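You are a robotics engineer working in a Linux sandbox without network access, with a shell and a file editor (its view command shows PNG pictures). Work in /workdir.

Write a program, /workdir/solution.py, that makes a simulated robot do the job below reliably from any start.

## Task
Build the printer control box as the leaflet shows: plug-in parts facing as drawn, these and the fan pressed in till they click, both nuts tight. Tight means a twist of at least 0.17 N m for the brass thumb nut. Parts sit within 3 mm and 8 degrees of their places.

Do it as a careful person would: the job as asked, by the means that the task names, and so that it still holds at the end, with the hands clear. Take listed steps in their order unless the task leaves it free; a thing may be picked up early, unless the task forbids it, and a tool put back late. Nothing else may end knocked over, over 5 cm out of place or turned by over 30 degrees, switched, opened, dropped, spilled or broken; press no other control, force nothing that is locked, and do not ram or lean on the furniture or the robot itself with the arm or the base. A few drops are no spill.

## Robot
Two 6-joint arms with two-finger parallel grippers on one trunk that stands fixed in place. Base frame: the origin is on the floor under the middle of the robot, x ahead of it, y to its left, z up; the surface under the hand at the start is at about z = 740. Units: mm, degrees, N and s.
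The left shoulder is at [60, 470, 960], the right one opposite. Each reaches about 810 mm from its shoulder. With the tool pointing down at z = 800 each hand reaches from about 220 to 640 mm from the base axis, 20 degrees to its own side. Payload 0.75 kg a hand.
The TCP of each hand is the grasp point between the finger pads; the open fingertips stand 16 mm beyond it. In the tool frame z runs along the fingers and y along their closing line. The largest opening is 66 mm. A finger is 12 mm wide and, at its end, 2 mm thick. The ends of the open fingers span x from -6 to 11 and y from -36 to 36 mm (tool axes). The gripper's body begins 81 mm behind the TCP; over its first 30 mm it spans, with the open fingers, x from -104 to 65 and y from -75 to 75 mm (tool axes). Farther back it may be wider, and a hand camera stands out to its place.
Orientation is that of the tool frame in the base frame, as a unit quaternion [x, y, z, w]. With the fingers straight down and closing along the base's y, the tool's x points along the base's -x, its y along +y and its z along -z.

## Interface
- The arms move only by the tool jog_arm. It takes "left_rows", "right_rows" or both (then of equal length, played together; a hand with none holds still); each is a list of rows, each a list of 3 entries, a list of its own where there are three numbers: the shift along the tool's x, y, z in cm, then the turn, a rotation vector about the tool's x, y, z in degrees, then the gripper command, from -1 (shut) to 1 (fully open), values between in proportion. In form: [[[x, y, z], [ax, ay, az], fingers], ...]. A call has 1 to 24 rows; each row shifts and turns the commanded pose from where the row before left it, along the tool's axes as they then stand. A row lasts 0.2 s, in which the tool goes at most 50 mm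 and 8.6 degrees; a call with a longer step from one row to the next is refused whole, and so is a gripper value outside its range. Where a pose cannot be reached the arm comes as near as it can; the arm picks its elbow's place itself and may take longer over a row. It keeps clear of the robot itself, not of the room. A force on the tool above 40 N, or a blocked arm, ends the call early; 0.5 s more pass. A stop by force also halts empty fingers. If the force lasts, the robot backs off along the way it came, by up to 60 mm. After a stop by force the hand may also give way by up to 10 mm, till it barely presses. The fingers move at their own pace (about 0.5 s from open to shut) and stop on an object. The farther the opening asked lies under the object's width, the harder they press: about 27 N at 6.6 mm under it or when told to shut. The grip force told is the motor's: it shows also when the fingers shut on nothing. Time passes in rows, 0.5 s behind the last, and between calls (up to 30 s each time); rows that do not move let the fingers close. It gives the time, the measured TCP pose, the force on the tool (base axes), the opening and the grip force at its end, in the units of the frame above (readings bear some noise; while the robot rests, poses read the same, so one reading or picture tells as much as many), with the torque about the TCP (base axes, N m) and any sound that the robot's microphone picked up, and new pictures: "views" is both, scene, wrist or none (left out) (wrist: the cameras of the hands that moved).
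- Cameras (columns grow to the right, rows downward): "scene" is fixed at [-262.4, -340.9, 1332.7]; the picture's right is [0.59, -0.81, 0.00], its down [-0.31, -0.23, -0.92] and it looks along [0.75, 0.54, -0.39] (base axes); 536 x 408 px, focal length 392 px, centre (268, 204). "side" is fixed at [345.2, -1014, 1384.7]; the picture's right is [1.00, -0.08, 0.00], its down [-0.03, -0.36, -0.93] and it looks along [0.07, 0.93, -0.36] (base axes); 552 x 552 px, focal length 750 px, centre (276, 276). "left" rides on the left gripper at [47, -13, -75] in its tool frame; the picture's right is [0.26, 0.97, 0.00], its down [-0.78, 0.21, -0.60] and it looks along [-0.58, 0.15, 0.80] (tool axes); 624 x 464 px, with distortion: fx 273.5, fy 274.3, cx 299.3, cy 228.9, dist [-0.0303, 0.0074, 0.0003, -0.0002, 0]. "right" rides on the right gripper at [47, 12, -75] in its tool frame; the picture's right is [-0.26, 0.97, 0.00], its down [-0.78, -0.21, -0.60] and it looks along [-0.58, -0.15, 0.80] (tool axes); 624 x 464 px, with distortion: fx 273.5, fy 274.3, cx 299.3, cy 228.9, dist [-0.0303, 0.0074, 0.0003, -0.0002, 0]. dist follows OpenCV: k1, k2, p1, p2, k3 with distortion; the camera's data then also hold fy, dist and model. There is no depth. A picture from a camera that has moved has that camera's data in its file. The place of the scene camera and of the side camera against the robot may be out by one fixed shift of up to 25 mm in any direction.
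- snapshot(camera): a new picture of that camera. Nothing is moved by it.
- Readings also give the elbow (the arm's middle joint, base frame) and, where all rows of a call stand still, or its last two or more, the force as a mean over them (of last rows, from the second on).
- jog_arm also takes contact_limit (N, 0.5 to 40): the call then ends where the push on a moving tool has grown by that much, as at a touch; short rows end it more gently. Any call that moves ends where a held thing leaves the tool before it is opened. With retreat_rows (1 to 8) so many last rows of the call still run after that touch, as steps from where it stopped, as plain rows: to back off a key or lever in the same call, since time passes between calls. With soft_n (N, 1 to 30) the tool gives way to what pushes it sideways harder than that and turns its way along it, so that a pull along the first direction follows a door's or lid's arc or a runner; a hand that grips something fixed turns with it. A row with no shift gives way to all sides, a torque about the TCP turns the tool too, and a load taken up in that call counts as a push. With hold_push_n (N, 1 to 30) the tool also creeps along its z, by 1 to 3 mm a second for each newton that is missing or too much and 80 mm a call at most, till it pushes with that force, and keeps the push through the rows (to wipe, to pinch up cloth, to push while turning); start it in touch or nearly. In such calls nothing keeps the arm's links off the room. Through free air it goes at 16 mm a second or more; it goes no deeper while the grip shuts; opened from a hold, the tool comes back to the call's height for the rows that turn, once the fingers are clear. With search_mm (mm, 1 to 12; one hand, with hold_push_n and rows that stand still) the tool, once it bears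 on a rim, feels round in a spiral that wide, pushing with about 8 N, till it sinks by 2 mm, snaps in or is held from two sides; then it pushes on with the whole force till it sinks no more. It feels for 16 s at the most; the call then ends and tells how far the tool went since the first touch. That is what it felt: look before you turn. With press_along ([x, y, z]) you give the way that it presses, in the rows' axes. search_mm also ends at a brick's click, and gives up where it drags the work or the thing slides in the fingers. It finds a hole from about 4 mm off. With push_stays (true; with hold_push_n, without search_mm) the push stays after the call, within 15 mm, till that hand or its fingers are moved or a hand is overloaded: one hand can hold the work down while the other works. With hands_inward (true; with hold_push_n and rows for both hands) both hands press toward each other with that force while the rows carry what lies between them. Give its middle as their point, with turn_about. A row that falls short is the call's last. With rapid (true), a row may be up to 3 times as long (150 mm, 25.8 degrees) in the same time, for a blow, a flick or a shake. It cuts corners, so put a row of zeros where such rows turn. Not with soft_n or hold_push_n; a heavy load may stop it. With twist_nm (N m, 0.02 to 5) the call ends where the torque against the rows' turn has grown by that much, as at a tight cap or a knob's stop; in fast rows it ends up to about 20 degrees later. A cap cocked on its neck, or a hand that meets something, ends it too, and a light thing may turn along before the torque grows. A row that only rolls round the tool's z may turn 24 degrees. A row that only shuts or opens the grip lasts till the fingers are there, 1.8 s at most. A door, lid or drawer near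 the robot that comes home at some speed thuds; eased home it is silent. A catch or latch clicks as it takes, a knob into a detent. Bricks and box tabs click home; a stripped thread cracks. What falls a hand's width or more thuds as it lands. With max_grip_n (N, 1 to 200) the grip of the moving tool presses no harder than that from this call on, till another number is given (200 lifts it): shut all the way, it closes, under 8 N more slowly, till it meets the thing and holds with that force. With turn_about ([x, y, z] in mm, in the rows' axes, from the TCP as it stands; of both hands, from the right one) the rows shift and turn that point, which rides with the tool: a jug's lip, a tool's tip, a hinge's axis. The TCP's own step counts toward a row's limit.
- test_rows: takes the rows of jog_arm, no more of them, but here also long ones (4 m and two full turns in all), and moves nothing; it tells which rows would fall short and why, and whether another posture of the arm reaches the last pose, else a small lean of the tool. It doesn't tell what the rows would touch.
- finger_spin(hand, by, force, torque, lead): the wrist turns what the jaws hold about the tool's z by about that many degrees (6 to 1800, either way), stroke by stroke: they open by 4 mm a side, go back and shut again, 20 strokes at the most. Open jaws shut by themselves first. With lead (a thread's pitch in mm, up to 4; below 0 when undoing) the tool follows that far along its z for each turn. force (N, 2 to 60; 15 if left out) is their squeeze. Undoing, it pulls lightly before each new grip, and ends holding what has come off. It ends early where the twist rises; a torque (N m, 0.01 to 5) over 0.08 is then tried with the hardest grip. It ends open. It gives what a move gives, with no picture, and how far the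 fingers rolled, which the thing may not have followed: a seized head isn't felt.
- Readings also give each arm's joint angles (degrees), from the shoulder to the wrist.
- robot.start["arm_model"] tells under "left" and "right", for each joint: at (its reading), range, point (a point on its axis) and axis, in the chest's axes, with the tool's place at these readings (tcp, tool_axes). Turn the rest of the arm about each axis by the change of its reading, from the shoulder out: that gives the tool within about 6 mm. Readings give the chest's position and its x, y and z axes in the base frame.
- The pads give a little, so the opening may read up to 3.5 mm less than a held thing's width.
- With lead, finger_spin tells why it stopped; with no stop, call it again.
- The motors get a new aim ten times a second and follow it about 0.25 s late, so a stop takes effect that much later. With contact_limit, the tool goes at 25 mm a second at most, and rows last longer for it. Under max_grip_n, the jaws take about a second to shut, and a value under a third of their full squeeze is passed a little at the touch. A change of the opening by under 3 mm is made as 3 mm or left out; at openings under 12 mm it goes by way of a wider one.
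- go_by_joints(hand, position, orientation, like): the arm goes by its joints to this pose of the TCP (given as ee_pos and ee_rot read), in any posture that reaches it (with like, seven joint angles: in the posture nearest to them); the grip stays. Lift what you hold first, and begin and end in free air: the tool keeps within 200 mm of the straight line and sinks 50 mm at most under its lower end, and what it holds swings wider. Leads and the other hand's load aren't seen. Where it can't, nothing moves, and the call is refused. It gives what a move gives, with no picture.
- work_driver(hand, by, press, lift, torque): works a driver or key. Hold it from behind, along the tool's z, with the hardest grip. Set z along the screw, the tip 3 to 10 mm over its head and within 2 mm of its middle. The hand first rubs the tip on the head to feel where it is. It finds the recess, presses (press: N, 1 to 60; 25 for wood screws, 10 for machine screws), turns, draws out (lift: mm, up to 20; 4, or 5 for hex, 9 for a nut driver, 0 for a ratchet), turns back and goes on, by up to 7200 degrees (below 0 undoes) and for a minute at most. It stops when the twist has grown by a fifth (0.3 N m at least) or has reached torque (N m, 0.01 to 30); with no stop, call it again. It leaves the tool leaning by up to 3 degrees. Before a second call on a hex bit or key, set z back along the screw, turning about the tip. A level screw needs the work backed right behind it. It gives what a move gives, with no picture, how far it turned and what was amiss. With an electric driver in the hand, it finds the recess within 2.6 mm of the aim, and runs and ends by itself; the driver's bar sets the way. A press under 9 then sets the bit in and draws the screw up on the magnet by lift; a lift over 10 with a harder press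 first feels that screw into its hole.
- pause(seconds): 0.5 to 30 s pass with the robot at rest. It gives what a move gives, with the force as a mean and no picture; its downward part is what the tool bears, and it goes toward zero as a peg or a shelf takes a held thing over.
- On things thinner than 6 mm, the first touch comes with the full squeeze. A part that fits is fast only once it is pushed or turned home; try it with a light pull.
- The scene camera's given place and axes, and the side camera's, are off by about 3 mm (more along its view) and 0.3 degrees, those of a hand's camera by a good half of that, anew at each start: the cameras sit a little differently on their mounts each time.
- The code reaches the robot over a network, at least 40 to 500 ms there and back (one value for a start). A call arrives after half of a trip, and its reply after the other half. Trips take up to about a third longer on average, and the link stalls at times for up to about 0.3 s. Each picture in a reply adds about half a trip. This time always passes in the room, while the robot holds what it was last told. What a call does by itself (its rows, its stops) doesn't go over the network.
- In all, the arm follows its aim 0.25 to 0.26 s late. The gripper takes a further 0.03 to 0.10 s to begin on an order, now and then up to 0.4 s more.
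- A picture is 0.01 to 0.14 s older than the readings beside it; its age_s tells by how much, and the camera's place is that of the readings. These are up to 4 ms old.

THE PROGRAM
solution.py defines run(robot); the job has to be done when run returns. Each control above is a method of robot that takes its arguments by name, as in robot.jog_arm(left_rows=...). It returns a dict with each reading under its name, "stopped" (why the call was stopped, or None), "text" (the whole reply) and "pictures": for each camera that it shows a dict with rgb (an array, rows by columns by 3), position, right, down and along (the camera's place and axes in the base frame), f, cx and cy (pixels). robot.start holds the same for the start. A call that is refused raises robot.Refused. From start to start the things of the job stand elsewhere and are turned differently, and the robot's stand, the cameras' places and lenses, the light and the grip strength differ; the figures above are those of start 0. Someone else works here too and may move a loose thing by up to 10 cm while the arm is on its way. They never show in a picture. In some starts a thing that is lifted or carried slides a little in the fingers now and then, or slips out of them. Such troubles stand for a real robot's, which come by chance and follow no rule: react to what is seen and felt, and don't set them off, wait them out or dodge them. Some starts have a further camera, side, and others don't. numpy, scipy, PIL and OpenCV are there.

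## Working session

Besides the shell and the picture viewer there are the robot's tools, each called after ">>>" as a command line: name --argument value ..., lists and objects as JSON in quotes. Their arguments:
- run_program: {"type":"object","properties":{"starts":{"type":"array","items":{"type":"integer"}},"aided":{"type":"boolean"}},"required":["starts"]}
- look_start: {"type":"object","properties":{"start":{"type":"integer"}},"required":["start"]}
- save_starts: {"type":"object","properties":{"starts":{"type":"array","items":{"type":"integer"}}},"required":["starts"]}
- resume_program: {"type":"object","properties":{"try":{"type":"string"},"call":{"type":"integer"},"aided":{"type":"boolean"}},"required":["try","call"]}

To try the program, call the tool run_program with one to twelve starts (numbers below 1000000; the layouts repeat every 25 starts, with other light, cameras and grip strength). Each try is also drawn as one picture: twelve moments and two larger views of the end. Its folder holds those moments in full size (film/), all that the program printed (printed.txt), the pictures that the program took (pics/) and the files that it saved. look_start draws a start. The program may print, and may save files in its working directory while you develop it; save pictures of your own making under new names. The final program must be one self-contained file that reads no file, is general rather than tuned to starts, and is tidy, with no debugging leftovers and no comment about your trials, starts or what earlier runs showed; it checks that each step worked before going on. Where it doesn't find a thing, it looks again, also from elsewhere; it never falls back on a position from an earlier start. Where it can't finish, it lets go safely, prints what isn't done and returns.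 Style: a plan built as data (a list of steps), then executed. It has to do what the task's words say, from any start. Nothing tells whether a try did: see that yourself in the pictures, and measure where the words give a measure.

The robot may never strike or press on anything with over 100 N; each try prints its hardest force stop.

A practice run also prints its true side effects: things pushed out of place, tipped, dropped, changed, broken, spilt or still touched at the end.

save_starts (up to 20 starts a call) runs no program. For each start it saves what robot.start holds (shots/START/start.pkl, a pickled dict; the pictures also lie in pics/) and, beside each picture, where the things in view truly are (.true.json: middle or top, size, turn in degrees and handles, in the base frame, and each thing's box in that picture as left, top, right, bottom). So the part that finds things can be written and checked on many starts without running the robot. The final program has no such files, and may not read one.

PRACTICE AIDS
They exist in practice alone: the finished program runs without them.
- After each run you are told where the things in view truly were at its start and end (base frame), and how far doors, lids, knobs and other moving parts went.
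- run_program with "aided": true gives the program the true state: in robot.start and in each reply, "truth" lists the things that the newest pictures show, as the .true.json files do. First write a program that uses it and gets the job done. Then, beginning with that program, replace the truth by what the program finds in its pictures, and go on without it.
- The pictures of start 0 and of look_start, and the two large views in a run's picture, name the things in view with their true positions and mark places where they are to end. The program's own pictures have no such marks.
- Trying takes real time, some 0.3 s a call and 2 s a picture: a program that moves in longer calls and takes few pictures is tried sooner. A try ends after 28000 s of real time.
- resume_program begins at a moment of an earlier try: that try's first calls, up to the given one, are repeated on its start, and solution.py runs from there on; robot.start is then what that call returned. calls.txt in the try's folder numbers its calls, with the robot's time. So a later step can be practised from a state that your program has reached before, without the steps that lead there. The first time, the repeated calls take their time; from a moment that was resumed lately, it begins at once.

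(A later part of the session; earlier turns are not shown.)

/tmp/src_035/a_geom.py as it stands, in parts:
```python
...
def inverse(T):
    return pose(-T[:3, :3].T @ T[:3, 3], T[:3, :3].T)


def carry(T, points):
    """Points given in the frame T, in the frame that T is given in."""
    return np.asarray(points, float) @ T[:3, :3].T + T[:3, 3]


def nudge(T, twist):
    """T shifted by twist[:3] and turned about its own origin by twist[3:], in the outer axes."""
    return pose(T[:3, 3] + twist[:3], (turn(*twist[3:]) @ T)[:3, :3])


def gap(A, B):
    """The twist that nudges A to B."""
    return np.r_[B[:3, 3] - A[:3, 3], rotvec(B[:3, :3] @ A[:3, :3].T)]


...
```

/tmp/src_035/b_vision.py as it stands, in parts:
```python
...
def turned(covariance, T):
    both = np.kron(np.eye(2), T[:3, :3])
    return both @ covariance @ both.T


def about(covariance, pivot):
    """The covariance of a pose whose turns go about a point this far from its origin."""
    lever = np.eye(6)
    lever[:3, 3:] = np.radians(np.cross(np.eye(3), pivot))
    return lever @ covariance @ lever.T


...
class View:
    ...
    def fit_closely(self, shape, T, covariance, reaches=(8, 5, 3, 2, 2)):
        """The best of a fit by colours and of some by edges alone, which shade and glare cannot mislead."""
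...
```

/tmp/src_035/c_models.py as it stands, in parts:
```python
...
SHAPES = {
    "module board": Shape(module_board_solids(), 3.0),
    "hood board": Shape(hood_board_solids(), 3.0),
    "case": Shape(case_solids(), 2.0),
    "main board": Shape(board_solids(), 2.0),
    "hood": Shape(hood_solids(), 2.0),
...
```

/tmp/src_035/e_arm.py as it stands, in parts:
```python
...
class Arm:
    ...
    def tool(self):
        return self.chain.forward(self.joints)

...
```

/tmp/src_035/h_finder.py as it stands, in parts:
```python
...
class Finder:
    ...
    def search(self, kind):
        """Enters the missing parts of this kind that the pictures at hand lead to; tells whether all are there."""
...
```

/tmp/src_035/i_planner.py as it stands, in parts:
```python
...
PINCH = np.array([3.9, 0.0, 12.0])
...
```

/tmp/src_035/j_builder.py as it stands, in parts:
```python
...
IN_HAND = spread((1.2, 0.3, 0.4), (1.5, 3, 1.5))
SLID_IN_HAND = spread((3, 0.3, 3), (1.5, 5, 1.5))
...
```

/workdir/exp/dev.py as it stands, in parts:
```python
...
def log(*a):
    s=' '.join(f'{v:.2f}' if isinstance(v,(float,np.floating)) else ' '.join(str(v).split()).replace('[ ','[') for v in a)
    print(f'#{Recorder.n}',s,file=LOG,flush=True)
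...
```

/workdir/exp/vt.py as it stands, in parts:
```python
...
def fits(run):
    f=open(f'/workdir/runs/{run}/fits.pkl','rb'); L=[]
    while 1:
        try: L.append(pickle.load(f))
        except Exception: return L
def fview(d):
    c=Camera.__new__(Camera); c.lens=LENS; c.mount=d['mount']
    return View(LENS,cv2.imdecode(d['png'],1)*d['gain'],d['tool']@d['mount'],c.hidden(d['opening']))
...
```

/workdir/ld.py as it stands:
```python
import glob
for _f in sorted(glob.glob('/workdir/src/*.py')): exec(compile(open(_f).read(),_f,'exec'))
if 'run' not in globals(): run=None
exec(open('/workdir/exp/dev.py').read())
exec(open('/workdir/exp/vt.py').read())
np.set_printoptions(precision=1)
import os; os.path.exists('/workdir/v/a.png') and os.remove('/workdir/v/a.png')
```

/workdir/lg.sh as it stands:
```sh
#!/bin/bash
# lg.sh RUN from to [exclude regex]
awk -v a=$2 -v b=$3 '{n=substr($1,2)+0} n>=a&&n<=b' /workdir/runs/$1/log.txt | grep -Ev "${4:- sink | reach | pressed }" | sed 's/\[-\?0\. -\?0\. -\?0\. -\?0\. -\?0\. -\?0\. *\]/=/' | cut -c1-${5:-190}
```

```bash
cd /workdir; ./lg.sh 035_start3 795 1110 " reach " 210 | head -120
```

```text
#795 released True [0.4 0. 0.4] yaw-1 tilt0 case[396, 62]-89
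#795 == STEP 8 plug the red fuse into socket 10A
#795 way red fuse 88 8.34 [('left', 19, 43, 45, [520, 236, 748], 0), ('left', 19, 0, 0, [359, 108, 753], 0)] 80
#800 see red fuse 0.91 0.90 [0.1 -0.9 -1.4 -2. 0.1 0.4] 1.09
#804 see red fuse 0.89 0.85 [0. -0.3 -0.4 -0.4 0.1 -0.1] 0.86
#810 grip 19 17.80
#815 in hand NEW 0.86 0.86 0.81 [0.4 -0.2 0.2 0.3 0.1 0. ] 17.80
#818 in hand  0.67 0.69 0.74  17.80
#820 sink 2.00 [-1.3 0.3 1. ] 4.40
#821 sink 0.80 [-0.3 -0.6 0.1] 2.40
#822 sink -0.40 [0.4 0.3 -0. ] 0.10
#823 sink -1.60 [0.9 -0.1 -0.1] 5.30
#824 sink -2.80 [1.6 -0.8 -0.3] 6.40
#831 see red fuse 0.70 0.82 [2.8 -0.4 0.1 1.7 1.5 -0.2] 0.01
#831 way red fuse 0 0.00 [('left', 19, 0, 0, [359, 108, 753], 0)] 2
#836 see red fuse 0.55 0.84 [-0.6 0.5 -1.5 -1.5 -1.5 1.1] 1.63
#841 see red fuse 0.72 0.79 [0.2 -0.2 -0. 1.4 0.7 0.1] 0.82
#845 grip 19 17.80
#849 in hand NEW 0.70 0.88 0.91 [-3.5 -0.1 0.1 0.2 -22.3 -0.4] 17.80
#852 in hand  0.64 0.83 0.99  17.80
#852 box main board 0.52 0.90 [-0.8 0.7 0.7 -0.3 0.4 -0.2]
#856 in hand  0.65 0.77 1.00  17.80
#856 box main board 0.47 0.90 [0. 0.2 -0.2 0. 0. -0. ]
#858 feeler [0. 0.]
#859 sink 6.00 [0.1 -0.2 6.7] 2.90
#860 sink 4.50 [0.3 -0.7 5.8] 3.30
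#861 sink 3.00 [0.8 -1.4 4.7] 8.60
#862 sink 1.50 [0.8 -1.4 4.7] 10.00
#863 sink 0.00 [0.8 -1.4 4.6] 14.30
#865 entered red fuse 1.41 true [0.8 -2.4 5.9] yaw178 tilt23 case[396, 62]-89
#866 pressed 6 [0.1 -1.8 4.2] [3.7, -6.9, 13.3] False
#873 released False [0. -4. 5.9] yaw-180 tilt19 case[396, 62]-90
#877 box main board 0.63 0.95 [0.4 -1.1 0.1 0.1 -0.4 -0.2]
#880 sink 6.00 [-0.2 0.3 5.2] 2.90
#881 sink 4.50 [-0.3 0.2 4.8] 2.10
#882 sink 3.00 [1.2 -1.7 4.4] 6.10
#883 sink 1.50 [1.1 -2. 4.2] 9.80
#884 pressed 6 [0.9 -2.2 4.1] [3.2, -4.0, 10.0] False
#885 pressed 9 [0.8 -2.4 3.8] [2.6, -4.1, 16.3] False
#886 pressed 12 [0.6 -2.2 3.7] [-1.1, 0.1, 14.8] False
#887 pressed 15 [0.7 -2.6 3.4] [4.4, -7.4, 21.0] False
#888 pressed 18 [0.6 -2.7 3.3] [-0.6, -2.1, 20.7] False
#889 pressed 21 [0.6 -2.5 3.3] [-2.4, 2.0, 21.8] False
#890 pressed 24 [0.7 -2.8 3.4] [2.0, -4.7, 26.5] False
#891 pressed 27 [0.7 -3.2 3.1] [4.3, -7.9, 30.9] False
#892 pressed 30 [0.7 -3.3 2.9] [-0.5, -2.9, 32.5] False
#893 pressed 33 [0.7 -3.4 2.8] [-0.5, -2.1, 34.2] False
#894 pressed 36 [0.6 -3.6 2.7] [-0.7, -0.2, 36.9] False
#901 pressed home False 2.71 [0.8 -2.4 4.9] yaw-180 tilt19 case[396, 62]-89
#917 search red fuse [356. 100. 760.6] [('red fuse', 0.69, 0.83, 314)]
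#917 halo 0.00 0.53
#917 TROUBLE the red fuse did not click
#924 way red fuse 10 0.06 [('left', 19, 10, 0, [358, 108, 753], 0)] 2
#928 see red fuse 0.63 0.88 [1.9 -0.2 -1.6 -0.3 0.1 1.4] -3.68
#933 see red fuse 0.68 0.86 [0.4 -0.1 -0.1 -0.2 0.1 1.1] -3.58
#935 grip 19 17.80
#937 box main board 0.67 0.92 [0.6 0.2 0.5 -0.2 -0.2 -0.2]
#941 rose 4.25 0.69
#942 sink 3 [-0.2 -1.1 2.6] 2.20
#943 sink 1 [-0.3 -0.4 0.9] 2.00
#944 sink -1 [0.4 -1. -0.1] 10.80
#964 search red fuse [348. 96. 760.6] [('red fuse', 0.81, 0.91, 429)]
#964 halo 0.00 1.00
#964 TROUBLE the red fuse was caught in the box
#971 box main board 0.57 0.94 [0.5 0.4 0.4 0. 0. -0.1]
#976 sink 6.00 [-0.1 0.3 5.6] 2.10
#977 sink 4.50 [-0.5 0.5 4.5] 2.10
#978 sink 3.00 [-0.2 -0.5 4.3] 2.70
#979 sink 1.50 [0.5 -1.9 3.8] 10.80
#980 pressed 6 [0.4 -2.4 3.6] [3.3, -4.0, 13.9] False
#981 pressed 9 [0.5 -2.5 3.5] [2.3, -3.1, 17.7] False
#982 pressed 12 [0.5 -2.7 3.4] [1.9, -4.0, 19.6] False
#983 pressed 15 [0.4 -2.8 3.4] [1.8, -2.9, 21.0] False
#984 pressed 18 [0.4 -2.9 3.2] [1.3, -2.9, 24.7] False
#985 pressed 21 [0.2 -3.1 3.1] [1.9, -4.2, 24.1] False
#986 pressed 24 [0.2 -3.3 3. ] [1.2, -2.8, 27.7] False
#987 pressed 27 [0.1 -3.5 2.8] [1.7, -5.9, 31.5] False
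#988 pressed 30 [0.1 -3.8 2.6] [2.5, -5.4, 34.3] False
#995 pressed home False 2.61 [1.8 -2.4 4.9] yaw0 tilt20 case[396, 61]-89
#1011 search red fuse [356. 96. 760.6] [('red fuse', 0.83, 0.71, 252)]
#1011 halo 0.00 0.77
#1011 TROUBLE the red fuse did not click
#1018 TROUBLE no hand reaches into the box there
#1028 box main board 0.56 0.93 [0.6 0.5 0.1 0.1 -0.2 -0.1]
#1033 sink 6.00 [-0.5 0.7 4.6] 3.70
#1034 sink 4.50 [0.5 -0.2 4.3] 2.30
#1035 sink 3.00 [0.7 -0.7 4. ] 10.90
#1036 sink 1.50 [0.4 -1.1 4. ] 11.60
#1037 pressed 6 [0.7 -1.7 3.9] [2.3, -4.2, 15.1] False
#1038 pressed 9 [0.7 -2. 3.8] [5.0, -5.0, 17.3] False
#1039 pressed 12 [0.6 -2. 3.7] [1.0, -3.8, 20.1] False
#1040 pressed 15 [0.6 -2.1 3.7] [2.2, -3.4, 21.6] False
#1041 pressed 18 [0.6 -2.2 3.6] [1.6, -3.3, 25.5] False
#1042 pressed 21 [0.5 -2.2 3.5] [0.7, -1.7, 28.2] False
#1043 pressed 24 [0.4 -2.5 3.4] [0.3, -1.7, 28.9] False
#1044 pressed 27 [0.4 -2.7 3.2] [1.3, -4.9, 32.9] False
#1045 pressed 30 [0.5 -3.2 3. ] [4.3, -6.6, 35.3] False
#1046 pressed 33 [0.4 -3.3 2.9] [0.2, -0.9, 34.8] False
#1047 !! STOPPED stopped in row 3 (left hand): the force on the tool passed its limit at 41 N (the readings are from after the stop); the commanded pose is now the measured one
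#1047 !! ['stopped in row 3 (left hand): the force on the tool passed its limit at 41 N (the readings are from after the stop); the commanded pose is now the measured one']
#1054 pressed home False 3.54 [0.8 -1.4 3.9] yaw0 tilt12 case[395, 62]-89
#1069 search red fuse [344. 100. 760.6] [('red fuse', 0.78, 0.89, 276)]
#1069 halo 0.00 0.67
#1069 TROUBLE the red fuse did not click
#1076 box main board 0.63 0.94 [0.1 0.2 0.3 -0.2 -0.1 -0.3]
#1080 sink 6.00 [-0.8 -0.1 5.6] 2.70
#1081 sink 4.50 [0.3 -0.3 3.7] 1.00
#1082 sink 3.00 [1.2 -0.6 3.3] -0.30
#1083 sink 1.50 [1.1 -0.5 3. ] 11.70
#1084 sink 0.00 [1.1 -0.5 3.1] 7.50
#1085 pressed 6 [1.4 -1. 2.9] [1.6, -1.9, 16.7] False
#1086 pressed 9 [1.4 -1.1 2.9] [1.8, -1.2, 18.3] False
#1087 pressed 12 [1.3 -1.1 2.9] [1.3, -0.7, 19.7] False
#1088 pressed 15 [1.4 -1.1 2.8] [0.7, -0.7, 24.0] False
#1089 pressed 18 [1.6 -1. 2.8] [-2.7, 3.1, 25.3] False
#1090 pressed 21 [1.7 -0.9 2.7] [2.0, -0.7, 26.9] False
#1091 !! ['heard: snap']
#1091 pressed 24 [1.6 0.8 -0.2] [1.2, 0.9, 30.6] True
#1098 pressed home True -0.17 [-0.2 -0.4 0.9] yaw-180 tilt6 case[396, 61]-89
#1098 == STEP 9 plug the blue fuse into socket 15A
```

```bash
cd /workdir; export OMP_NUM_THREADS=1; cat exp/vt.py | head -80; cat fv.py
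```

```text
# offline tools
import pickle,glob,sys,time
np.set_printoptions(suppress=True,linewidth=200,precision=2)
def load(run,i):
    d=pickle.load(open(glob.glob(f'/workdir/runs/{run}*')[0]+f'/r{i:03d}.pkl','rb'))
    h=[k for k in d['pictures'] if k in('left','right')][0]; p=d['pictures'][h]
    d['h']=h; d['p']=p
    u,_,v=np.linalg.svd(np.array([p['right'],p['down'],p['along']]).T)
    d['C']=pose(p['position'],u@v); d['img']=LENS.straighten(p['rgb'])
    d['q']=np.array(d[h+'_joint angles'])[[0,1,3,4,5,6]]
    d['T']=pose(d[h+'_ee_pos'],Rotation.from_quat(d[h+'_ee_rot']).as_matrix())
    return d
LENS=Lens(pickle.load(open('/workdir/shots/0/start.pkl','rb'))['pictures']['left'])
def samp(img,uv,mode=cv2.INTER_LINEAR):
    uv=uv.astype(np.float32); return cv2.remap(img,uv[...,0],uv[...,1],mode,borderMode=cv2.BORDER_REPLICATE)
def vis_edges(shape,T,mask=None):
    near,faces=LENS.render(shape,T)
    P=carry(T,shape.points); uv=LENS.project(P)
    N=shape.normals@T[:3,:3].T; fr=np.sum(N*carry(T,shape.anchors),1)<0
    ok=fr[shape.sides].any(1)&(uv>3).all(1)&(uv<[620,460]).all(1)
    t=LENS.project(P+0.1*shape.tangents@T[:3,:3].T)-uv; n=unit(t[:,::-1]*[1,-1])
    both=uv[:,None]+n[:,None]*np.array([-1.2,1.2])[:,None]
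    nn=samp(near,both,cv2.INTER_NEAREST); ff=samp(faces,both,cv2.INTER_NEAREST)
    ok&=nn.min(1)<1/(P[:,2]-1.0)
    ok&=(ff[:,:,None]==shape.sides[:,None]).any((1,2))
    same=(ff>=0).all(1)&(shape.colours[ff[:,0]]==shape.colours[ff[:,1]])&(np.sum(shape.normals[ff[:,0]]*shape.normals[ff[:,1]],1)>.8)
    ok&=~same
    if mask is not None: ok&=samp(mask,uv[None],cv2.INTER_NEAREST)[0]==0
    return np.flatnonzero(ok),n[ok]
def seek(img,uv,n,reach):
    s=np.arange(-reach-1,reach+1.01,.5)
    pr=samp(img,uv[:,None]+n[:,None]*s[:,None])
    g=norm(pr[:,2:]-pr[:,:-2]); s=s[1:-1]
    pk=(g[:,1:-1]>=g[:,2:])&(g[:,1:-1]>g[:,:-2])
    sc=pk*np.minimum(g[:,1:-1],30)*np.exp(-.5*(s[1:-1]/reach)**2)
    k=sc.argmax(1)+1; r=np.arange(len(k)); a,b,c=g[r,k-1],g[r,k],g[r,k+1]
    off=s[k]+.25*(a-c)/np.minimum(a-2*b+c,-1e-3)
    w=np.clip((b-3)/10,0,1)*(sc.max(1)>0)
    return uv+n*(off*(w>0))[:,None],w
def jac(P,n,c):
    g=n*LENS.focal/P[:,2:]; g=np.c_[g,-np.sum(g*P[:,:2],1)/P[:,2]]
    return np.c_[g,np.radians(np.cross(P-c,g))]
def efit(shape,T,img,sched=(12,8,5,3,2,2),mask=None):
    img=cv2.GaussianBlur(img.astype(np.float32),(0,0),.6)
    for reach in sched:
        I,n=vis_edges(shape,T,mask)
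        if len(I)<10: return T,9,0
        tg,w=seek(img,LENS.project(carry(T,shape.points[I])),n,reach)
        for it in range(4):
            P=carry(T,shape.points[I]); r=np.sum((tg-LENS.project(P))*n,1); J=jac(P,n,T[:3,3])
            ww=w/(1+(r/(reach/(2+it)))**2)
            T=nudge(T,np.linalg.solve(J.T@(J*ww[:,None])+np.eye(6)*.05,J.T@(ww*r)))
    return T,np.median(np.abs(r[w>.3])),np.mean((np.abs(r)<.7)*w)
def draw(img,shape,T,s=2,mask=None,col=(255,255,0)):
    im=cv2.resize(img,None,fx=s,fy=s,interpolation=cv2.INTER_CUBIC)
    I,n=vis_edges(shape,T,mask)
    for u in LENS.project(carry(T,shape.points[I])): 
        x,y=np.round((u+.5)*s-.5).astype(int); im[y,x]=col
        if s>2: im[y-1:y+1,x-1:x+1]=col
    return im
def rectify(img,T,w,h,z,s):
    X,Y=np.meshgrid((np.arange(w*s)+.5)/s-w/2,h/2-(np.arange(h*s)+.5)/s)
    return samp(img,LENS.project(carry(T,np.dstack([X,Y,X*0+z]))),cv2.INTER_CUBIC)
def grid(im,w,h,s,step=10):
    for x in range(-int(w/2//step)*step,int(w/2)+1,step):
        u=int((x+w/2)*s); im[::4,min(u,im.shape[1]-1)]=(255,255,255); cv2.putText(im,str(x),(u-8,10),0,.35,(255,0,0))
    for y in range(-int(h/2//step)*step,int(h/2)+1,step):
        v=int((h/2-y)*s); im[min(v,im.shape[0]-1),::4]=(255,255,255); cv2.putText(im,str(y),(0,v+4),0,.35,(255,0,0))
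    return im
def show(ims,cols,name='a'):
    ims=list(ims)
    while len(ims)%cols: ims.append(ims[0]*0)
    cv2.imwrite(f'/workdir/v/{name}.png',np.vstack([np.hstack(ims[i:i+cols]) for i in range(0,len(ims),cols)])[:,:,::-1])
def truthT(d,name,dz=0):
    t=[t for t in d['truth'] if t['name']==name][0]
    return pose(t['centre'])@turn(z=t['yaw'])@shift(z=dz)
def fingermask(run,ids):
    m=np.max([load(run,i)['img'].max(2) for i in ids],0); v=np.median([load(run,i)['img'][:,:,0] for i in ids],0)
    return cv2.dilate((v<75).astype(np.uint8),np.ones((9,9),np.uint8))
def corner_map(shape):
# fv.py cols W scale run:n,n,... : overlays of logged fits
exec(open('/workdir/ld.py').read())
cols,W,s=int(sys.argv[1]),int(sys.argv[2]),float(sys.argv[3]); ims=[]
for spec in sys.argv[4:]:
    r,ns=spec.split(':'); F=fits(r)
    for n in map(int,ns.split(',')):
        n=min((d['n'] for d in F),key=lambda m:abs(m-n)); D=[d for d in F if d['n']==n]; d=D[0]
        ims.append(crop(fview(d),carry(d['T'],SHAPES[d['kind']].middle) if W<400 else carry(d['tool']@d['mount'],(0,0,100)),[(SHAPES[e['kind']],e['T']) for e in D],W,s)); cv2.putText(ims[-1],str(n),(3,14),0,.5,(255,0,0),2)
show(ims,cols)
```

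```bash
cd /workdir; export OMP_NUM_THREADS=1; python3 fv.py 3 130 3.5 035_start3:841,849,852,856,928,933
```

```text
(no output)
```

View /workdir/v/a.png

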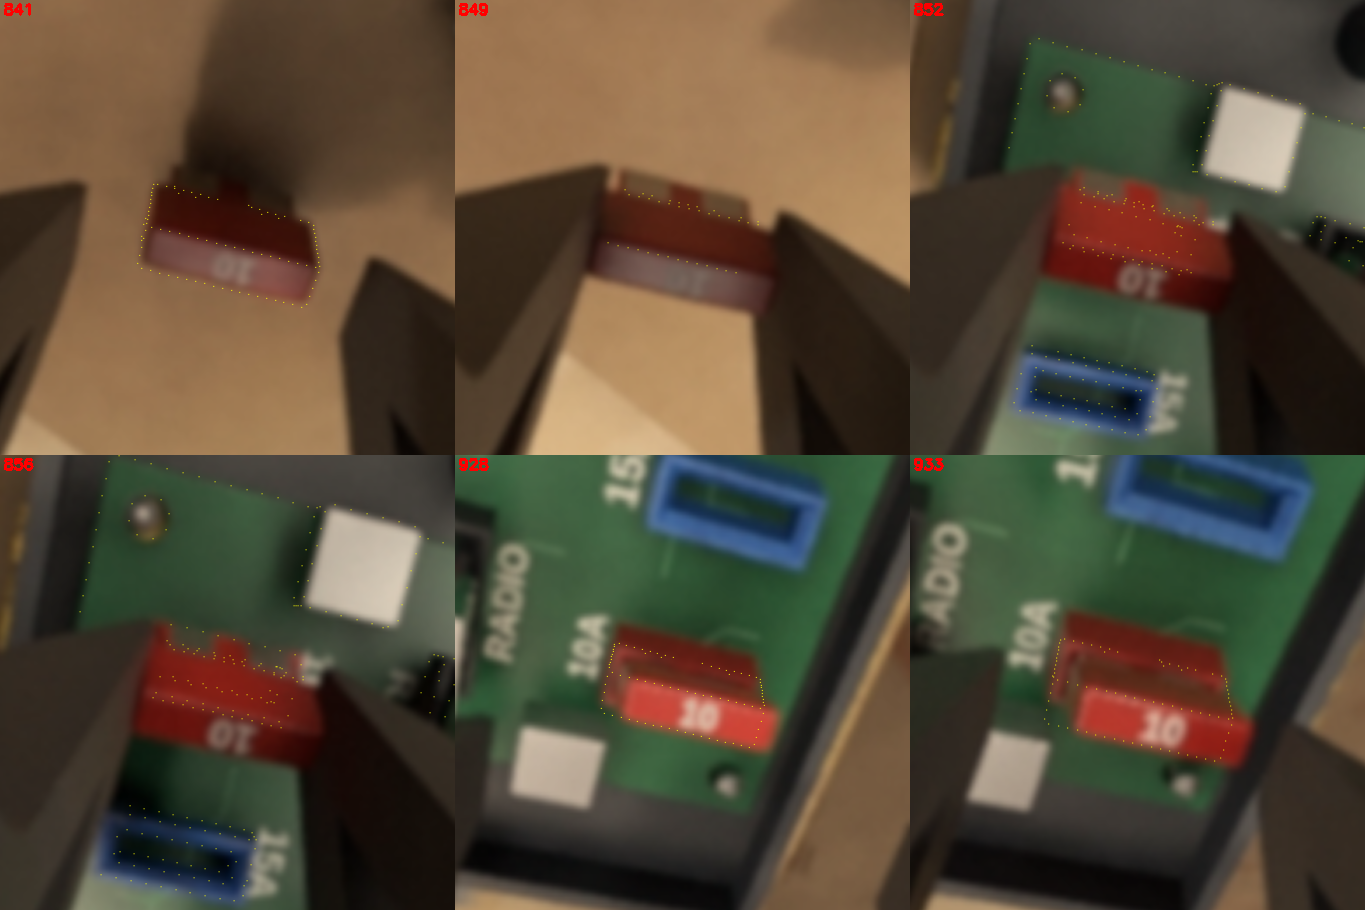

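```bash
cd /workdir; python3 - <<'E'
import glob,re
for d in sorted(glob.glob('runs/03[0-9]_start*/log.txt')):
    kind=None; L=open(d).read().split('\n'); inj=-99
    for i,l in enumerate(L):
        w=l.split()
        if len(w)>2 and w[1]=='way': kind=' '.join(w[2:4]) if not w[3].isdigit() else w[2]; chain=l.count("('")
        if 'INJECTED' in l: inj=int(w[0][1:])
        if 'in hand NEW' in l or 'in hand SLID' in l:
            v=[float(x) for x in re.search(r'\[(.*?)\]',l)[1].split()]
            n=int(w[0][1:])
            if (max(map(abs,v[3:]))>7 or max(map(abs,v[:3]))>3) and n-inj>10:
                nxt=next((x for x in L[i:] if 'entered' in x or 'TROUBLE' in x or ' see ' in x),'')
                print(d.split('/')[1],kind,chain,l[:95],'|',nxt[:90])
E
grep -n "def halo" -A14 src/b_vision.py; grep -n "def fit_closely" -A14 src/b_vision.py;  grep -n "def agreement" -A22 src/b_vision.py
```

```text
033_start37 green plug 3 #1088 in hand NEW 0.38 0.76 0.93 [-1.3 0.1 3.1 -0.1 -0.8 0.1] 19.80 | #1109 see green plug 0.73 0.94 [1.3 0.3 -3.2 0.5 -0.8 -0.1] 3.27
033_start37 orange plug 1 #1286 in hand NEW 0.49 0.89 0.83 [-1.6 0.4 3.7 -0.6 1.3 -0.4] 11.00 | #1301 entered orange plug 2.33 true None
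033_start38 orange plug 2 #1069 in hand NEW 0.63 0.94 0.83 [-2.2 -0.1 3.3 -0. -0.9 0.1] 11.00 | #1087 see orange plug 0.97 0.94 [1.1 2.2 -2.5 -0.7 0.6 0.6] 2.58
033_start39 orange plug 2 #1211 in hand SLID 0.14 0.96 0.92 [-0.9 -0.1 3.7 -0.4 -0.7 0.1] 10.80 | #1225 see orange plug 0.88 0.94 [0.3 1.9 -2.7 -0.2 -0. 2.5] 2.67
033_start40 blue fuse 3 #761 in hand NEW 0.16 0.62 0.76 [-3.2 -0.1 0.2 -0.4 -0.9 -0.2] 17.90 | #781 see blue fuse 0.83 0.93 [1.3 -0.9 -2.7 1.6 1. -0.3] 2.72
033_start40 orange plug 1 #980 in hand NEW 0.10 0.73 0.96 [-0.6 -0.1 3.1 3. -3.2 -6.2] 20.10 | #1000 see orange plug 0.80 0.97 [0.9 -0.6 -3.3 -0.2 -0.5 2. ] 3.44
033_start43 radio 1 #619 in hand NEW 0.67 0.81 0.88 [-3.2 0.5 -0.2 -0.9 -6.4 -0.9] 20.00 | #632 entered radio -0.52 true None
033_start45 main board 1 #452 in hand SLID 0.19 0.59 0.82 [0.3 0.1 3.6 -0.7 0.2 0. ] 13.20 | #462 entered main board 6.47 true None
034_start104 blue fuse 2 #844 in hand NEW 0.66 0.90 0.83 [-1.4 0.2 3.3 -0.2 -0.9 -0.3] 17.80 | #862 see blue fuse 0.67 0.63 [1.9 -1.4 -1.1 -0.3 3. -0.7] 1.26
034_start107 fan 1 #1558 in hand SLID 0.21 0.76 0.98 [-0.3 -0.3 4.4 0.3 -0.8 0. ] 39.00 | #1573 entered fan 7.04 true None
034_start108 fan 1 #1726 in hand SLID 0.40 0.82 0.99 [-0.4 0. 3.3 -0.1 0.2 0. ] 38.90 | #1740 entered fan 6.82 true None
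035_start11 radio 1 #878 in hand SLID 0.12 0.66 0.73 [8.4 0.3 2.4 -0.7 33.5 -0.9] 19.80 | #889 entered radio 0.41 true [-3.6 -0.1 7.4] yaw-0 tilt1 case[401, 63]-89
035_start11 orange plug 3 #1391 in hand NEW 0.11 0.89 0.87 [-4.2 -0.3 0.6 -0.1 -1.3 -0.7] 10.80 | #1410 see orange plug 0.78 0.90 [1.5 1.4 -1.4 0.1 -0.1 -0.4] 1.42
035_start18 main board 1 #311 in hand SLID 0.34 0.57 0.82 [0. -0.1 6.7 0.6 0.5 -0.1] 13.10 | #325 entered main board 7.02 true [-0. 0. 0.2] yaw0 tilt0 case[400, 60]-89
035_start20 fan 1 #1722 in hand SLID 0.26 0.93 0.98 [-1.2 -0.1 4.7 0.2 1.1 0.3] 38.80 | #1740 entered fan 4.74 true [1. -1. 3.9] yaw-90 tilt1 case[394, 63]-89
035_start3 radio 1 #771 in hand NEW 0.42 0.89 0.55 [-3.1 -0.1 -0.1 0.3 -6.2 0.3] 19.80 | #785 entered radio 0.34 true [0.4 0. 5.4] yaw-1 tilt0 case[396, 61]-89
035_start3 red fuse 1 #849 in hand NEW 0.70 0.88 0.91 [-3.5 -0.1 0.1 0.2 -22.3 -0.4] 17.80 | #865 entered red fuse 1.41 true [0.8 -2.4 5.9] yaw178 tilt23 case[396, 62]-89
293:    def halo(self, shape, T, colours):
294-        """How much of these colours shows in a band round the thing."""
295-        inside = self.lens.render(shape, inverse(self.camera) @ T)[1] >= 0
296-        band = widen(inside, 8) & ~widen(inside, 3) & ~self.hidden
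297-        return self.chance(*colours)[band].sum() / (band.sum() + 1)
298-
299-    def fit(self, shape, T, covariance, reaches=(8, 5, 3, 2, 2), start=None):
300-        """Slides the shape onto the picture: first by colours, at two pixels and less by edges."""
301-        back = inverse(self.camera)
302-        expected, prior = back @ T, np.linalg.inv(turned(covariance, back))
303-        local = expected if start is None else back @ start
304-        for reach in reaches:
305-            points, pixels, normals, flanks = self.outline(shape, local)
306-            if len(points) < 12:
307-                return Fit(T, covariance)
331:    def fit_closely(self, shape, T, covariance, reaches=(8, 5, 3, 2, 2)):
332-        """The best of a fit by colours and of some by edges alone, which shade and glare cannot mislead."""
333-        fits, scores = [], []
334-        for lean in (0, *shape.leans):
335-            guess = T @ pose(shape.middle) @ turn(x=lean) @ pose(-shape.middle)
336-            starts = [pose(step * self.camera[:3, 1]) @ guess for step in (-2.4, -1.2, 0, 1.2, 2.4) if not lean]
337-            for passes, start in [(reaches, None)] + [((2, 2, 2), start) for start in starts]:
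338-                fits.append(self.fit(shape, guess, covariance, passes, start))
339-                miss = gap(guess, fits[-1].T)
340-                doubt = miss @ np.linalg.solve(covariance, miss) / 70 + 0.1 * bool(lean)
341-                scores.append(fits[-1].edges + fits[-1].colours / 2 - doubt)
342-        return fits[np.argmax(scores)]
284:    def agreement(self, shape, T):
285-        """The share of the thing's pixels that have the right colour, and their number."""
286-        local = inverse(self.camera) @ T
287-        nearness, faces = self.lens.render(shape, local)
288-        spots = np.nonzero((faces >= 0) & ~self.hidden)
289-        heights = (self.lens.rays[spots] / nearness[spots][:, None] - local[:3, 3]) @ local[:3, 2]
290-        chances = CHANCES[self.codes[spots], shape.colours[faces[spots]]][heights > self.lowest_shown(shape, local)]
291-        return chances.sum() / max(len(chances), 1), len(chances)
292-
293-    def halo(self, shape, T, colours):
294-        """How much of these colours shows in a band round the thing."""
295-        inside = self.lens.render(shape, inverse(self.camera) @ T)[1] >= 0
296-        band = widen(inside, 8) & ~widen(inside, 3) & ~self.hidden
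297-        return self.chance(*colours)[band].sum() / (band.sum() + 1)
298-
299-    def fit(self, shape, T, covariance, reaches=(8, 5, 3, 2, 2), start=None):
300-        """Slides the shape onto the picture: first by colours, at two pixels and less by edges."""
301-        back = inverse(self.camera)
302-        expected, prior = back @ T, np.linalg.inv(turned(covariance, back))
303-        local = expected if start is None else back @ start
304-        for reach in reaches:
305-            points, pixels, normals, flanks = self.outline(shape, local)
306-            if len(points) < 12:
```

```bash
cd /workdir; grep -n "leans" src/*.py; cat src/g_hand.py
```

```text
src/b_vision.py:47:    A nest may hide it below `sunk`. A thin plate looks much the same at these `leans` about its x.
src/b_vision.py:50:    def __init__(self, solids, spacing=1.0, sunk=-np.inf, leans=()):
src/b_vision.py:51:        self.sunk, self.leans = sunk, leans
src/b_vision.py:334:        for lean in (0, *shape.leans):
src/c_models.py:96:                    box("steel", 13.6, (-3.4, -0.85), (9.5, 20))], sunk=SOCKET_DEPTH, leans=(-32, -18, 18, 32)),
src/g_hand.py:117:        leans = np.array([turn(z=outward) @ turn(y=-lean) @ turn(x=side)
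src/g_hand.py:121:        poses = (pose(point) @ leans[:, None] @ rolls).reshape(-1, 4, 4)


# ---------------------------------------------------------------- moving and looking with one hand

JOINT_RANGE = np.array([[-100, -70, 25, -120, 16, -168], [100, 66, 165, 120, 121, 168]])
GRIPPER_BLOCKS = [((-22, 22), (-75, 75), (-100, -66)), ((44, 62), (-22, 22), (-92, -74)),
                  ((-104, -50), (-22, 22), (-135, -103)), ((-45, 28), (-35, 35), (-190, -100))]
Shot = namedtuple("Shot", "hand image reading opening")


@functools.lru_cache(maxsize=None)
def hand_points(opening):
    """Points all over the fingers and the gripper, and the room that each of them needs."""
    points, needs = [], []
    for z in (16.6, 14.5, 12, 9, 6, 2, -2, -7, -12, -18, -25, -32, -40, -50, -60):
        low, high, inner, outer = (np.interp(z, (-40, 16.6), ends) for ends in ((-22, -1), (23, 8.8), (5.7, 0), (27, 2.1)))
        for x, y, side in itertools.product(np.linspace(low, high, 6), np.linspace(inner, outer, 3), (-1, 1)):
            points.append((x, side * (y + opening / 2), z))
            needs.append(0.07 * (16.6 - z))
    for spans in GRIPPER_BLOCKS:
        block = list(itertools.product(*(np.linspace(a, b, int((b - a) / 19) + 2) for a, b in spans)))
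        points += block
        needs += [8.0] * len(block)
    return np.array(points), np.array(needs)


def spare_range(q):
    """How far these joint angles are from the nearest end of their working range."""
    return np.minimum(q - JOINT_RANGE[0], JOINT_RANGE[1] - q).min(-1)


class Hand(Arm):
    """An arm with its camera, which keeps itself and what it holds clear of the things on the bench."""

    def __init__(self, robot, name, bench):
        super().__init__(robot, name)
        self.bench = bench
        self.camera = Camera(robot.start["pictures"][name], self.tool)
        self.held = self.grip = self.way = None
        self.grip_edges, self.askew = 0.0, False
        self.home = shift(290, 0.95 * self.chain.shoulder[1], BENCH + 220) @ DOWN

    def shoot(self):
        self.take(self.robot.pause(seconds=0.5))
        rgb = self.robot.snapshot(camera=self.name)["pictures"][self.name]["rgb"]
        return Shot(self, self.camera.lens.straighten(rgb), self.reading, self.opening)

    def view(self, shot):
        camera = self.camera
        return View(camera.lens, shot.image * camera.gain, self.chain.forward(shot.reading + self.offsets) @ camera.mount,
                    camera.hidden(shot.opening))

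    def reaches(self, T, margin=0):
        return spare_range(self.chain.solve(T)) >= margin

    def leeway(self, T):
        """The least spare room round the hand and its load with the tool at T."""
        points, needs = hand_points(round(max(self.opening, self.jaws)))
        if self.held:
            load = carry(self.grip, self.held.shape.points[::5])
            points, needs = np.r_[points, load], np.r_[needs, np.zeros(len(load))]
        return (self.bench.room(carry(T, points), [self.held]) - needs).min()

    def route(self, T):
        """Joint angles that lead to T, over the lowest arch that gains room as it leaves its two ends."""
        ends = [(end, self.leeway(end)) for end in (self.tool, T)]
        for lift in (0, 20, 45, 80, 130, 190):
            level = max(self.tool[2, 3], T[2, 3]) + lift - 20
            path = [np.clip(self.chain.solve(shift(z=level - end[2, 3]) @ end), *JOINT_RANGE)
                    for end, _ in ends if lift and level > end[2, 3] + 5] + [self.chain.solve(T)]
            between = [self.chain.forward(q) for a, b in zip([self.joints] + path, path)
                       for q in np.linspace(a, b, int(np.abs((b - a) / (2, 2, 3, 5, 5, 12)).max()) + 3)[1:-1]]
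            if all(self.leeway(here) + 2 >= min(28, *(room + 0.25 * norm(here[:3, 3] - end[:3, 3]) for end, room in ends))
                   for here in between):
                break
        return path

    def move(self, T):
        while not self.follow(self.route(T)):
            if self.held or "left the tool" not in self.reply["stopped"]:
                raise Trouble("the %s arm was stopped on its way" % self.name)

    def line(self, T):
        """Moves the tool straight to T."""
        twist = gap(self.tool, T)
        shares = np.linspace(0, 1, int(norm(twist[:3]) / 12) + 2)[1:]
        return self.follow([self.chain.solve(nudge(self.tool, share * twist)) for share in shares])

    def reach(self, T, tolerance=1.0):
        """Steps through free air to T and corrects what the fingertips missed it by; height counts half."""
        for last in (False, False, False, True):
            arrived = self.step(T, free=True)
            miss = carry(T, FINGER_TIP) - carry(self.tool, FINGER_TIP)
            if not arrived or (self.push > 11 and miss[2] < -3) or (last and miss[2] < -5):
                raise Trouble("the %s hand met something on its way" % self.name)
            if norm(miss * (1, 1, 0.5)) < tolerance:
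                break
        log('   reach', 4 if last else 1, miss, self.more_lead[1:3] * 10, self.more_slack[1:3] * 10)  # dev

    def sink(self, T, heights, strain=1.8):
        """Steps down through these heights above T till the hand is held up by this much; gives the height reached."""
        for height in heights:
            before = self.tool[2, 3]
            self.step(shift(z=height) @ T)
            log('   sink', height, gap(T, self.tool)[:3], self.reply[self.name + '_wrist_force'][2])  # dev
            if self.tool[2, 3] - T[2, 3] > height + strain and before - self.tool[2, 3] < 0.6:
                break
        return self.tool[2, 3] - T[2, 3]

    def park(self):
        if norm(gap(self.tool, self.home)) > 25:
            self.move(self.home)

    def viewpoints(self, point, distance):
        """The tool poses in reach that show the point from this distance, and the directions they see it from."""
        outward = heading(point - self.chain.shoulder)
        leans = np.array([turn(z=outward) @ turn(y=-lean) @ turn(x=side)
                          for lean in (-15, 0, 15, 30, 45) for side in (-30, -15, 0, 15, 30)])
        aims = carry(self.camera.mount, distance * unit(np.array([(0, -0.45, 1), (0, -0.12, 1)])))
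        rolls = np.array([turn(z=roll) @ DOWN @ pose(-aim) for roll in range(0, 360, 20) for aim in aims])
        poses = (pose(point) @ leans[:, None] @ rolls).reshape(-1, 4, 4)
        poses = poses[self.reaches(poses)]
        return poses, unit((poses @ self.camera.mount)[:, :3, 3] - point)

    def travel(self, poses):
        """A measure of the way to each pose, about in seconds."""
        return np.abs((self.chain.solve(poses) - self.joints) / (25, 25, 30, 40, 40, 40)).max(-1)

    def shoot_from(self, poses, costs):
        """Takes a picture from the cheapest of these poses that has room."""
        self.jaws = 0 if self.held else FULL_OPENING
        for T in poses[np.argsort(costs)]:
            if self.leeway(T) > 20:
                self.move(T)
                return self.shoot()
        raise Trouble("there is no free place to look from")
```

```bash
cd /workdir; cat src/c_models.py | sed -n 1,200p | grep -n -i "fuse" -A6 | head -80; grep -n "def fview" -A12 exp/vt.py; grep -n "def fits" -A8 exp/vt.py
```

```text
67:def fuse_solids(colour):
68-    blades = [box("steel", 4.1, sorted((s * 1.9, s * 7)), (0.8, 8)) for s in (-1, 1)]
69-    return [foot(colour, 4, 15, 8), box(colour, 5, 19, (8, 19))] + blades
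70-
71-
72-def plug_solids(colour, length, poles):
73-    solids = [foot(colour, length - 2, 8, 8), box(colour, length, 12, (8, 21))]
--
97:    "red fuse": Shape(fuse_solids("red"), sunk=SOCKET_DEPTH),
98:    "blue fuse": Shape(fuse_solids("blue"), sunk=SOCKET_DEPTH),
99-    "green plug": Shape(plug_solids("green", 21, 4), sunk=SOCKET_DEPTH),
100-    "orange plug": Shape(plug_solids("orange", 12, 2), sunk=SOCKET_DEPTH),
101-    "nut": Shape([prism("brass", 0, 0, (0, 4), 7), prism("brass", 0, 0, (4, 14), 12),
102-                  prism("black", 0, 0, (-0.05, 14.05), 3.25)]),
103-    "fan": Shape(fan_solids(), 1.5),
104-}
190:def fview(d):
191-    c=Camera.__new__(Camera); c.lens=LENS; c.mount=d['mount']
192-    return View(LENS,cv2.imdecode(d['png'],1)*d['gain'],d['tool']@d['mount'],c.hidden(d['opening']))
193-def track(run,a,b,h):
194-    C=calls(run)
195-    for n in range(a,b+1):
196-        r=C[n][2]
197-        if C[n][0] not in('pause','snapshot'): print(n,C[n][0][0],*np.round(r[h+'_ee_pos']).astype(int),'q',*np.round(r[h+'_joint angles']).astype(int)[JOINTS],'o',int(r[h+'_opening']),'F',*np.round(r[h+'_wrist_force']).astype(int))
198-def raw(run,ns,cols=3,s=.6):
199-    show([cv2.putText(cv2.resize(cv2.imread(glob.glob(f'/workdir/runs/{run}/pics/{n:03d}_*.png')[0])[:,:,::-1],None,fx=s,fy=s,interpolation=cv2.INTER_AREA),str(n),(3,14),0,.5,(255,0,0),2) for n in ns],cols)
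200-@functools.lru_cache(None)
201-def picmap(run):
202-    N=[i for i,c in enumerate(calls(run)) if c[0]=='snapshot']
185:def fits(run):
186-    f=open(f'/workdir/runs/{run}/fits.pkl','rb'); L=[]
187-    while 1:
188-        try: L.append(pickle.load(f))
189-        except Exception: return L
190-def fview(d):
191-    c=Camera.__new__(Camera); c.lens=LENS; c.mount=d['mount']
192-    return View(LENS,cv2.imdecode(d['png'],1)*d['gain'],d['tool']@d['mount'],c.hidden(d['opening']))
193-def track(run,a,b,h):
```

```bash
cd /workdir; export OMP_NUM_THREADS=1; cat > /tmp/t2.py <<'E'
exec(open('/workdir/ld.py').read())
import re
np.set_printoptions(precision=2)
def newfits(run):
    F={d['n']:d for d in fits(run) if d['tag']=='hand'}
    for l in open(f'/workdir/runs/{run}/log.txt'):
        if 'in hand NEW' in l:
            n=int(l.split()[0][1:]); v=np.array([float(x) for x in re.search(r'\[(.*?)\]',l)[1].split()]); d=F.get(n)
            if d is None: continue
            g=inverse(d['tool'])@d['T']; g0=nudge(g,-v); yield n,d,g0
for run in sys.argv[1:]:
  for n,d,g0 in newfits(run):
    if 'fuse' not in d['kind'] and d['kind']!='radio': continue
    view=fview(d); view.aloft=True; tool=d['tool']; T=tool@g0; shape=SHAPES[d['kind']]
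    pivot=carry(tool,PINCH)-T[:3,3]
    near,slid=(view.fit_closely(shape,T,about(turned(c,tool),pivot),r) for c,r in ((IN_HAND,(8,5,3,2,2)),(SLID_IN_HAND,(16,12,8,5,3,2,2))))
    print(run,n,d['kind'],'near %.2f %.2f'%(near.edges,near.colours),gap(g0,inverse(tool)@near.T)[[0,2,4]],'slid %.2f %.2f'%(slid.edges,slid.colours),gap(g0,inverse(tool)@slid.T)[[0,2,4]])
E
python3 /tmp/t2.py 035_start3 035_start1 035_start5 035_start8 035_start11 035_start13 035_start16 035_start20 035_start21 035_start18
```

```text
035_start3 771 radio near 0.89 0.53 [-3.11 -0.1  -6.22] slid 0.87 0.53 [-3.25  0.19 -6.2 ]
035_start3 815 red fuse near 0.84 0.81 [0.38 0.23 0.09] slid 0.91 0.83 [-0.93  2.79 -0.47]
035_start3 849 red fuse near 0.71 0.64 [-0.22 -0.   -0.37] slid 0.73 0.64 [-0.29  0.08 -0.53]
035_start3 1115 blue fuse near 0.67 0.90 [ 0.21 -0.17  1.25] slid 0.68 0.91 [0.02 0.46 2.14]
035_start3 1153 blue fuse near 0.71 0.77 [ 0.17  0.01 -0.94] slid 0.77 0.76 [ 0.3  -0.36 -1.29]
035_start1 810 radio near 0.69 0.82 [0.88 0.03 0.01] slid 0.69 0.82 [ 1.03 -0.53 -0.37]
035_start1 1118 radio near 0.82 0.98 [-0.45 -0.03  0.1 ] slid 0.81 0.99 [-1.6   2.21 -0.79]
035_start1 1151 radio near 0.75 0.93 [-0.32  0.07 -0.12] slid 0.75 0.93 [-0.37  0.22 -0.17]
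035_start1 1185 radio near 0.95 0.88 [-0.28 -0.04 -0.5 ] slid 0.95 0.88 [-0.56  0.48 -0.58]
035_start1 1229 red fuse near 0.89 0.97 [-0.2   0.47 -2.45] slid 0.91 0.97 [-0.36  0.67 -3.41]
035_start1 1262 red fuse near 0.67 0.87 [-0.55  0.01  0.27] slid 0.67 0.87 [-0.84  0.78  0.7 ]
035_start1 1308 blue fuse near 0.79 0.79 [ 0.02 -0.12 -0.66] slid 0.81 0.79 [ 0.18 -0.43 -0.65]
035_start1 1344 blue fuse near 0.81 0.88 [-0.93 -0.13 -0.19] slid 0.82 0.87 [-0.33 -1.65 -1.25]
035_start5 649 radio near 0.74 0.85 [0.3 0.  0.3] slid 0.73 0.85 [ 0.32 -0.03  0.29]
035_start5 751 radio near 0.78 0.93 [-0.4   0.22 -2.59] slid 0.79 0.93 [-0.39  0.14 -2.71]
035_start5 792 red fuse near 0.92 0.87 [-0.31  0.1  -0.32] slid 0.93 0.89 [-1.27  2.14 -0.56]
035_start5 828 red fuse near 0.75 0.87 [-0.1  -0.   -2.14] slid 0.72 0.88 [ 0.09 -0.52 -2.54]
035_start5 886 blue fuse near 0.85 0.89 [ 0.4  -0.09 -0.46] slid 0.88 0.89 [ 0.66 -0.85 -1.53]
035_start5 923 blue fuse near 0.66 0.76 [-1.57  0.01 -4.33] slid 0.69 0.76 [-1.3  -0.8  -5.15]
035_start8 940 radio near 0.71 0.84 [0.55 0.07 0.26] slid 0.69 0.84 [0.29 0.68 0.45]
035_start8 979 red fuse near 0.70 0.77 [ 0.59 -1.47 -5.37] slid 0.76 0.77 [ 0.92 -2.4  -7.31]
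035_start8 1012 red fuse near 0.89 0.95 [-0.16  0.26 -1.25] slid 0.87 0.95 [-0.36  0.69 -1.04]
035_start8 1050 red fuse near 0.70 0.87 [-0.08  0.04 -0.58] slid 0.74 0.88 [-0.59  1.14 -0.35]
035_start8 1108 blue fuse near 0.69 0.78 [ 0.09  0.22 -0.5 ] slid 0.76 0.80 [-0.84  2.54 -1.93]
035_start8 1141 blue fuse near 0.85 0.74 [0.15 0.15 0.59] slid 0.89 0.76 [-0.83  2.06  0.38]
035_start8 1177 blue fuse near 0.80 0.73 [-0.89  0.01 -2.09] slid 0.80 0.74 [-0.86 -0.13 -2.3 ]
035_start11 710 radio near 0.70 0.91 [ 0.32 -0.    0.66] slid 0.70 0.92 [ 0.37 -0.1   0.63]
035_start11 782 radio near 0.45 0.89 [ 0.34 -0.17 -1.68] slid 0.45 0.89 [ 0.59 -1.   -1.93]
035_start11 946 red fuse near 0.94 0.55 [-1.17  0.1   0.84] slid 0.94 0.55 [-1.05 -0.07  1.16]
035_start11 977 red fuse near 0.89 0.84 [-0.1   0.15 -0.04] slid 0.96 0.86 [-1.49  2.86 -0.57]
035_start11 1011 red fuse near 0.80 0.64 [-1.18 -0.04 -3.9 ] slid 0.78 0.63 [-0.44 -1.77 -4.32]
035_start11 1071 blue fuse near 0.92 0.89 [-0.4   0.24 -1.23] slid 0.91 0.89 [-0.5   0.52 -0.86]
035_start11 1134 blue fuse near 0.77 0.88 [-0.59 -0.19 -0.91] slid 0.79 0.89 [-0.77  0.21 -0.42]
035_start11 1173 blue fuse near 0.93 0.90 [-0.21  0.43 -1.86] slid 0.91 0.90 [-0.41  0.97 -1.28]
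035_start11 1222 blue fuse near 0.90 0.77 [0.28 0.24 0.71] slid 0.90 0.78 [-0.89  2.44 -0.  ]
035_start11 1255 blue fuse near 0.84 0.67 [-0.83  0.03 -3.79] slid 0.83 0.66 [-0.53 -0.65 -3.99]
035_start13 228 red fuse near 0.76 0.94 [-0.86  0.91 -3.  ] slid 0.77 0.94 [-1.01  1.42 -5.58]
035_start13 794 radio near 0.78 0.66 [-2.48 -0.04 -6.  ] slid 0.77 0.66 [-2.57  0.13 -6.01]
035_start13 837 red fuse near 0.95 0.97 [-0.54  0.41 -2.09] slid 0.92 0.96 [-0.55  0.14 -3.2 ]
035_start13 875 red fuse near 0.77 0.86 [-0.09  0.01 -0.95] slid 0.80 0.86 [ 0.26 -0.94 -1.55]
035_start13 929 red fuse near 0.84 0.90 [-0.29 -0.13  0.59] slid 0.78 0.89 [ 0.3  -1.76  0.26]
035_start13 982 blue fuse near 0.88 0.88 [-0.03  0.04 -0.99] slid 0.86 0.88 [ 0.23 -0.65 -1.66]
035_start13 1019 blue fuse near 0.89 0.66 [-0.1   0.01 -1.21] slid 0.92 0.66 [-0.17  0.16 -1.27]
035_start16 988 radio near 0.77 0.50 [0.42 0.06 1.54] slid 0.79 0.50 [0.33 0.33 1.68]
035_start16 1033 red fuse near 0.55 0.62 [-0.26  0.47 -1.16] slid 0.64 0.63 [-0.95  2.3  -1.37]
035_start16 1073 red fuse near 0.89 0.92 [-0.2   0.1  -1.76] slid 0.89 0.92 [-0.02 -0.43 -2.56]
035_start16 1110 red fuse near 0.54 0.77 [-0.6  -0.03 -0.35] slid 0.59 0.77 [-0.57 -0.18 -0.24]
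035_start16 1180 blue fuse near 0.70 0.38 [-0.92  0.94 -3.86] slid 0.73 0.38 [-1.1   1.52 -5.29]
035_start16 1213 blue fuse near 0.75 0.71 [-0.27 -0.03 -0.95] slid 0.85 0.72 [-0.84  1.23 -0.97]
035_start16 1248 blue fuse near 0.60 0.75 [0.42 0.01 0.65] slid 0.65 0.76 [ 0.82 -1.28 -1.02]
035_start20 677 radio near 0.73 0.59 [-0.16 -0.04  0.24] slid 0.73 0.59 [ 0.03 -0.5   0.13]
035_start20 715 red fuse near 0.83 0.83 [-1.19  0.25 -1.27] slid 0.84 0.84 [-1.72  1.31 -1.87]
035_start20 747 red fuse near 0.86 0.93 [-0.81  0.79 -5.11] slid 0.86 0.93 [-0.85  0.78 -5.84]
035_start20 808 red fuse near 0.89 0.84 [-0.3   0.02  0.15] slid 0.90 0.84 [-0.41  0.23  0.09]
035_start20 842 red fuse near 0.75 0.79 [ 0.21 -0.02 -1.02] slid 0.76 0.80 [ 0.69 -1.35 -1.9 ]
035_start20 887 blue fuse near 0.76 0.87 [-0.06 -0.45  0.82] slid 0.77 0.86 [ 0.38 -1.68 -0.05]
035_start20 922 blue fuse near 0.68 0.72 [-0.21 -0.07 -0.05] slid 0.67 0.68 [ 0.63 -1.22  3.22]
035_start21 684 radio near 0.73 0.79 [-1.07 -0.07  0.18] slid 0.75 0.79 [-1.   -0.25  0.13]
035_start21 789 radio near 0.32 0.96 [ 0.5   0.04 -0.15] slid 0.34 0.96 [ 0.78 -0.59 -0.72]
035_start21 825 radio near 0.73 0.89 [ 0.83 -0.14 -0.56] slid 0.69 0.89 [ 0.64  0.19 -0.91]
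035_start21 858 radio near 0.87 0.82 [0.52 0.66 3.77] slid 0.88 0.82 [-0.17  2.01  3.56]
035_start21 902 red fuse near 0.78 0.91 [-0.89  0.61  3.26] slid 0.84 0.91 [ 0.13 -0.82  5.18]
035_start21 936 red fuse near 0.92 0.89 [0.31 0.26 2.46] slid 0.93 0.88 [ 0.85 -0.87  2.56]
035_start21 971 red fuse near 0.83 0.83 [-0.59 -0.12 -2.31] slid 0.82 0.82 [ 0.33 -2.16 -2.66]
035_start21 1430 red fuse near 0.76 0.76 [-0.    0.08 -0.93] slid 0.86 0.77 [0.01 0.67 1.77]
035_start21 1480 blue fuse near 0.94 0.92 [-0.3   0.5  -3.31] slid 0.92 0.92 [-0.31  0.42 -3.99]
035_start21 1520 blue fuse near 0.73 0.78 [ 0.03 -0.03 -3.07] slid 0.74 0.78 [ 0.55 -1.52 -4.27]
035_start18 921 radio near 0.65 0.90 [0.19 0.02 0.63] slid 0.66 0.90 [0.1  0.24 0.7 ]
035_start18 1390 radio near 0.71 0.61 [-2.37 -0.11 -0.63] slid 0.71 0.62 [-3.41  1.58 -1.25]
035_start18 1433 red fuse near 0.91 0.52 [-0.29  0.24  0.85] slid 0.89 0.52 [-0.52  0.58  0.58]
035_start18 1465 red fuse near 0.85 0.82 [0.09 0.15 0.38] slid 0.92 0.83 [-0.81  1.85  0.08]
035_start18 1499 red fuse near 0.75 0.81 [-0.7  -0.01 -2.44] slid 0.74 0.81 [-0.53 -0.42 -2.66]
035_start18 1555 blue fuse near 0.76 0.80 [0.06 0.37 1.01] slid 0.79 0.80 [-0.26  0.69 -0.72]
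035_start18 1590 blue fuse near 0.85 0.69 [-0.18  0.18  0.11] slid 0.90 0.71 [-1.32  2.26 -0.57]
035_start18 1624 blue fuse near 0.72 0.62 [ 0.53 -0.03 -3.65] slid 0.57 0.58 [ 1.37 -1.19 -0.53]
```

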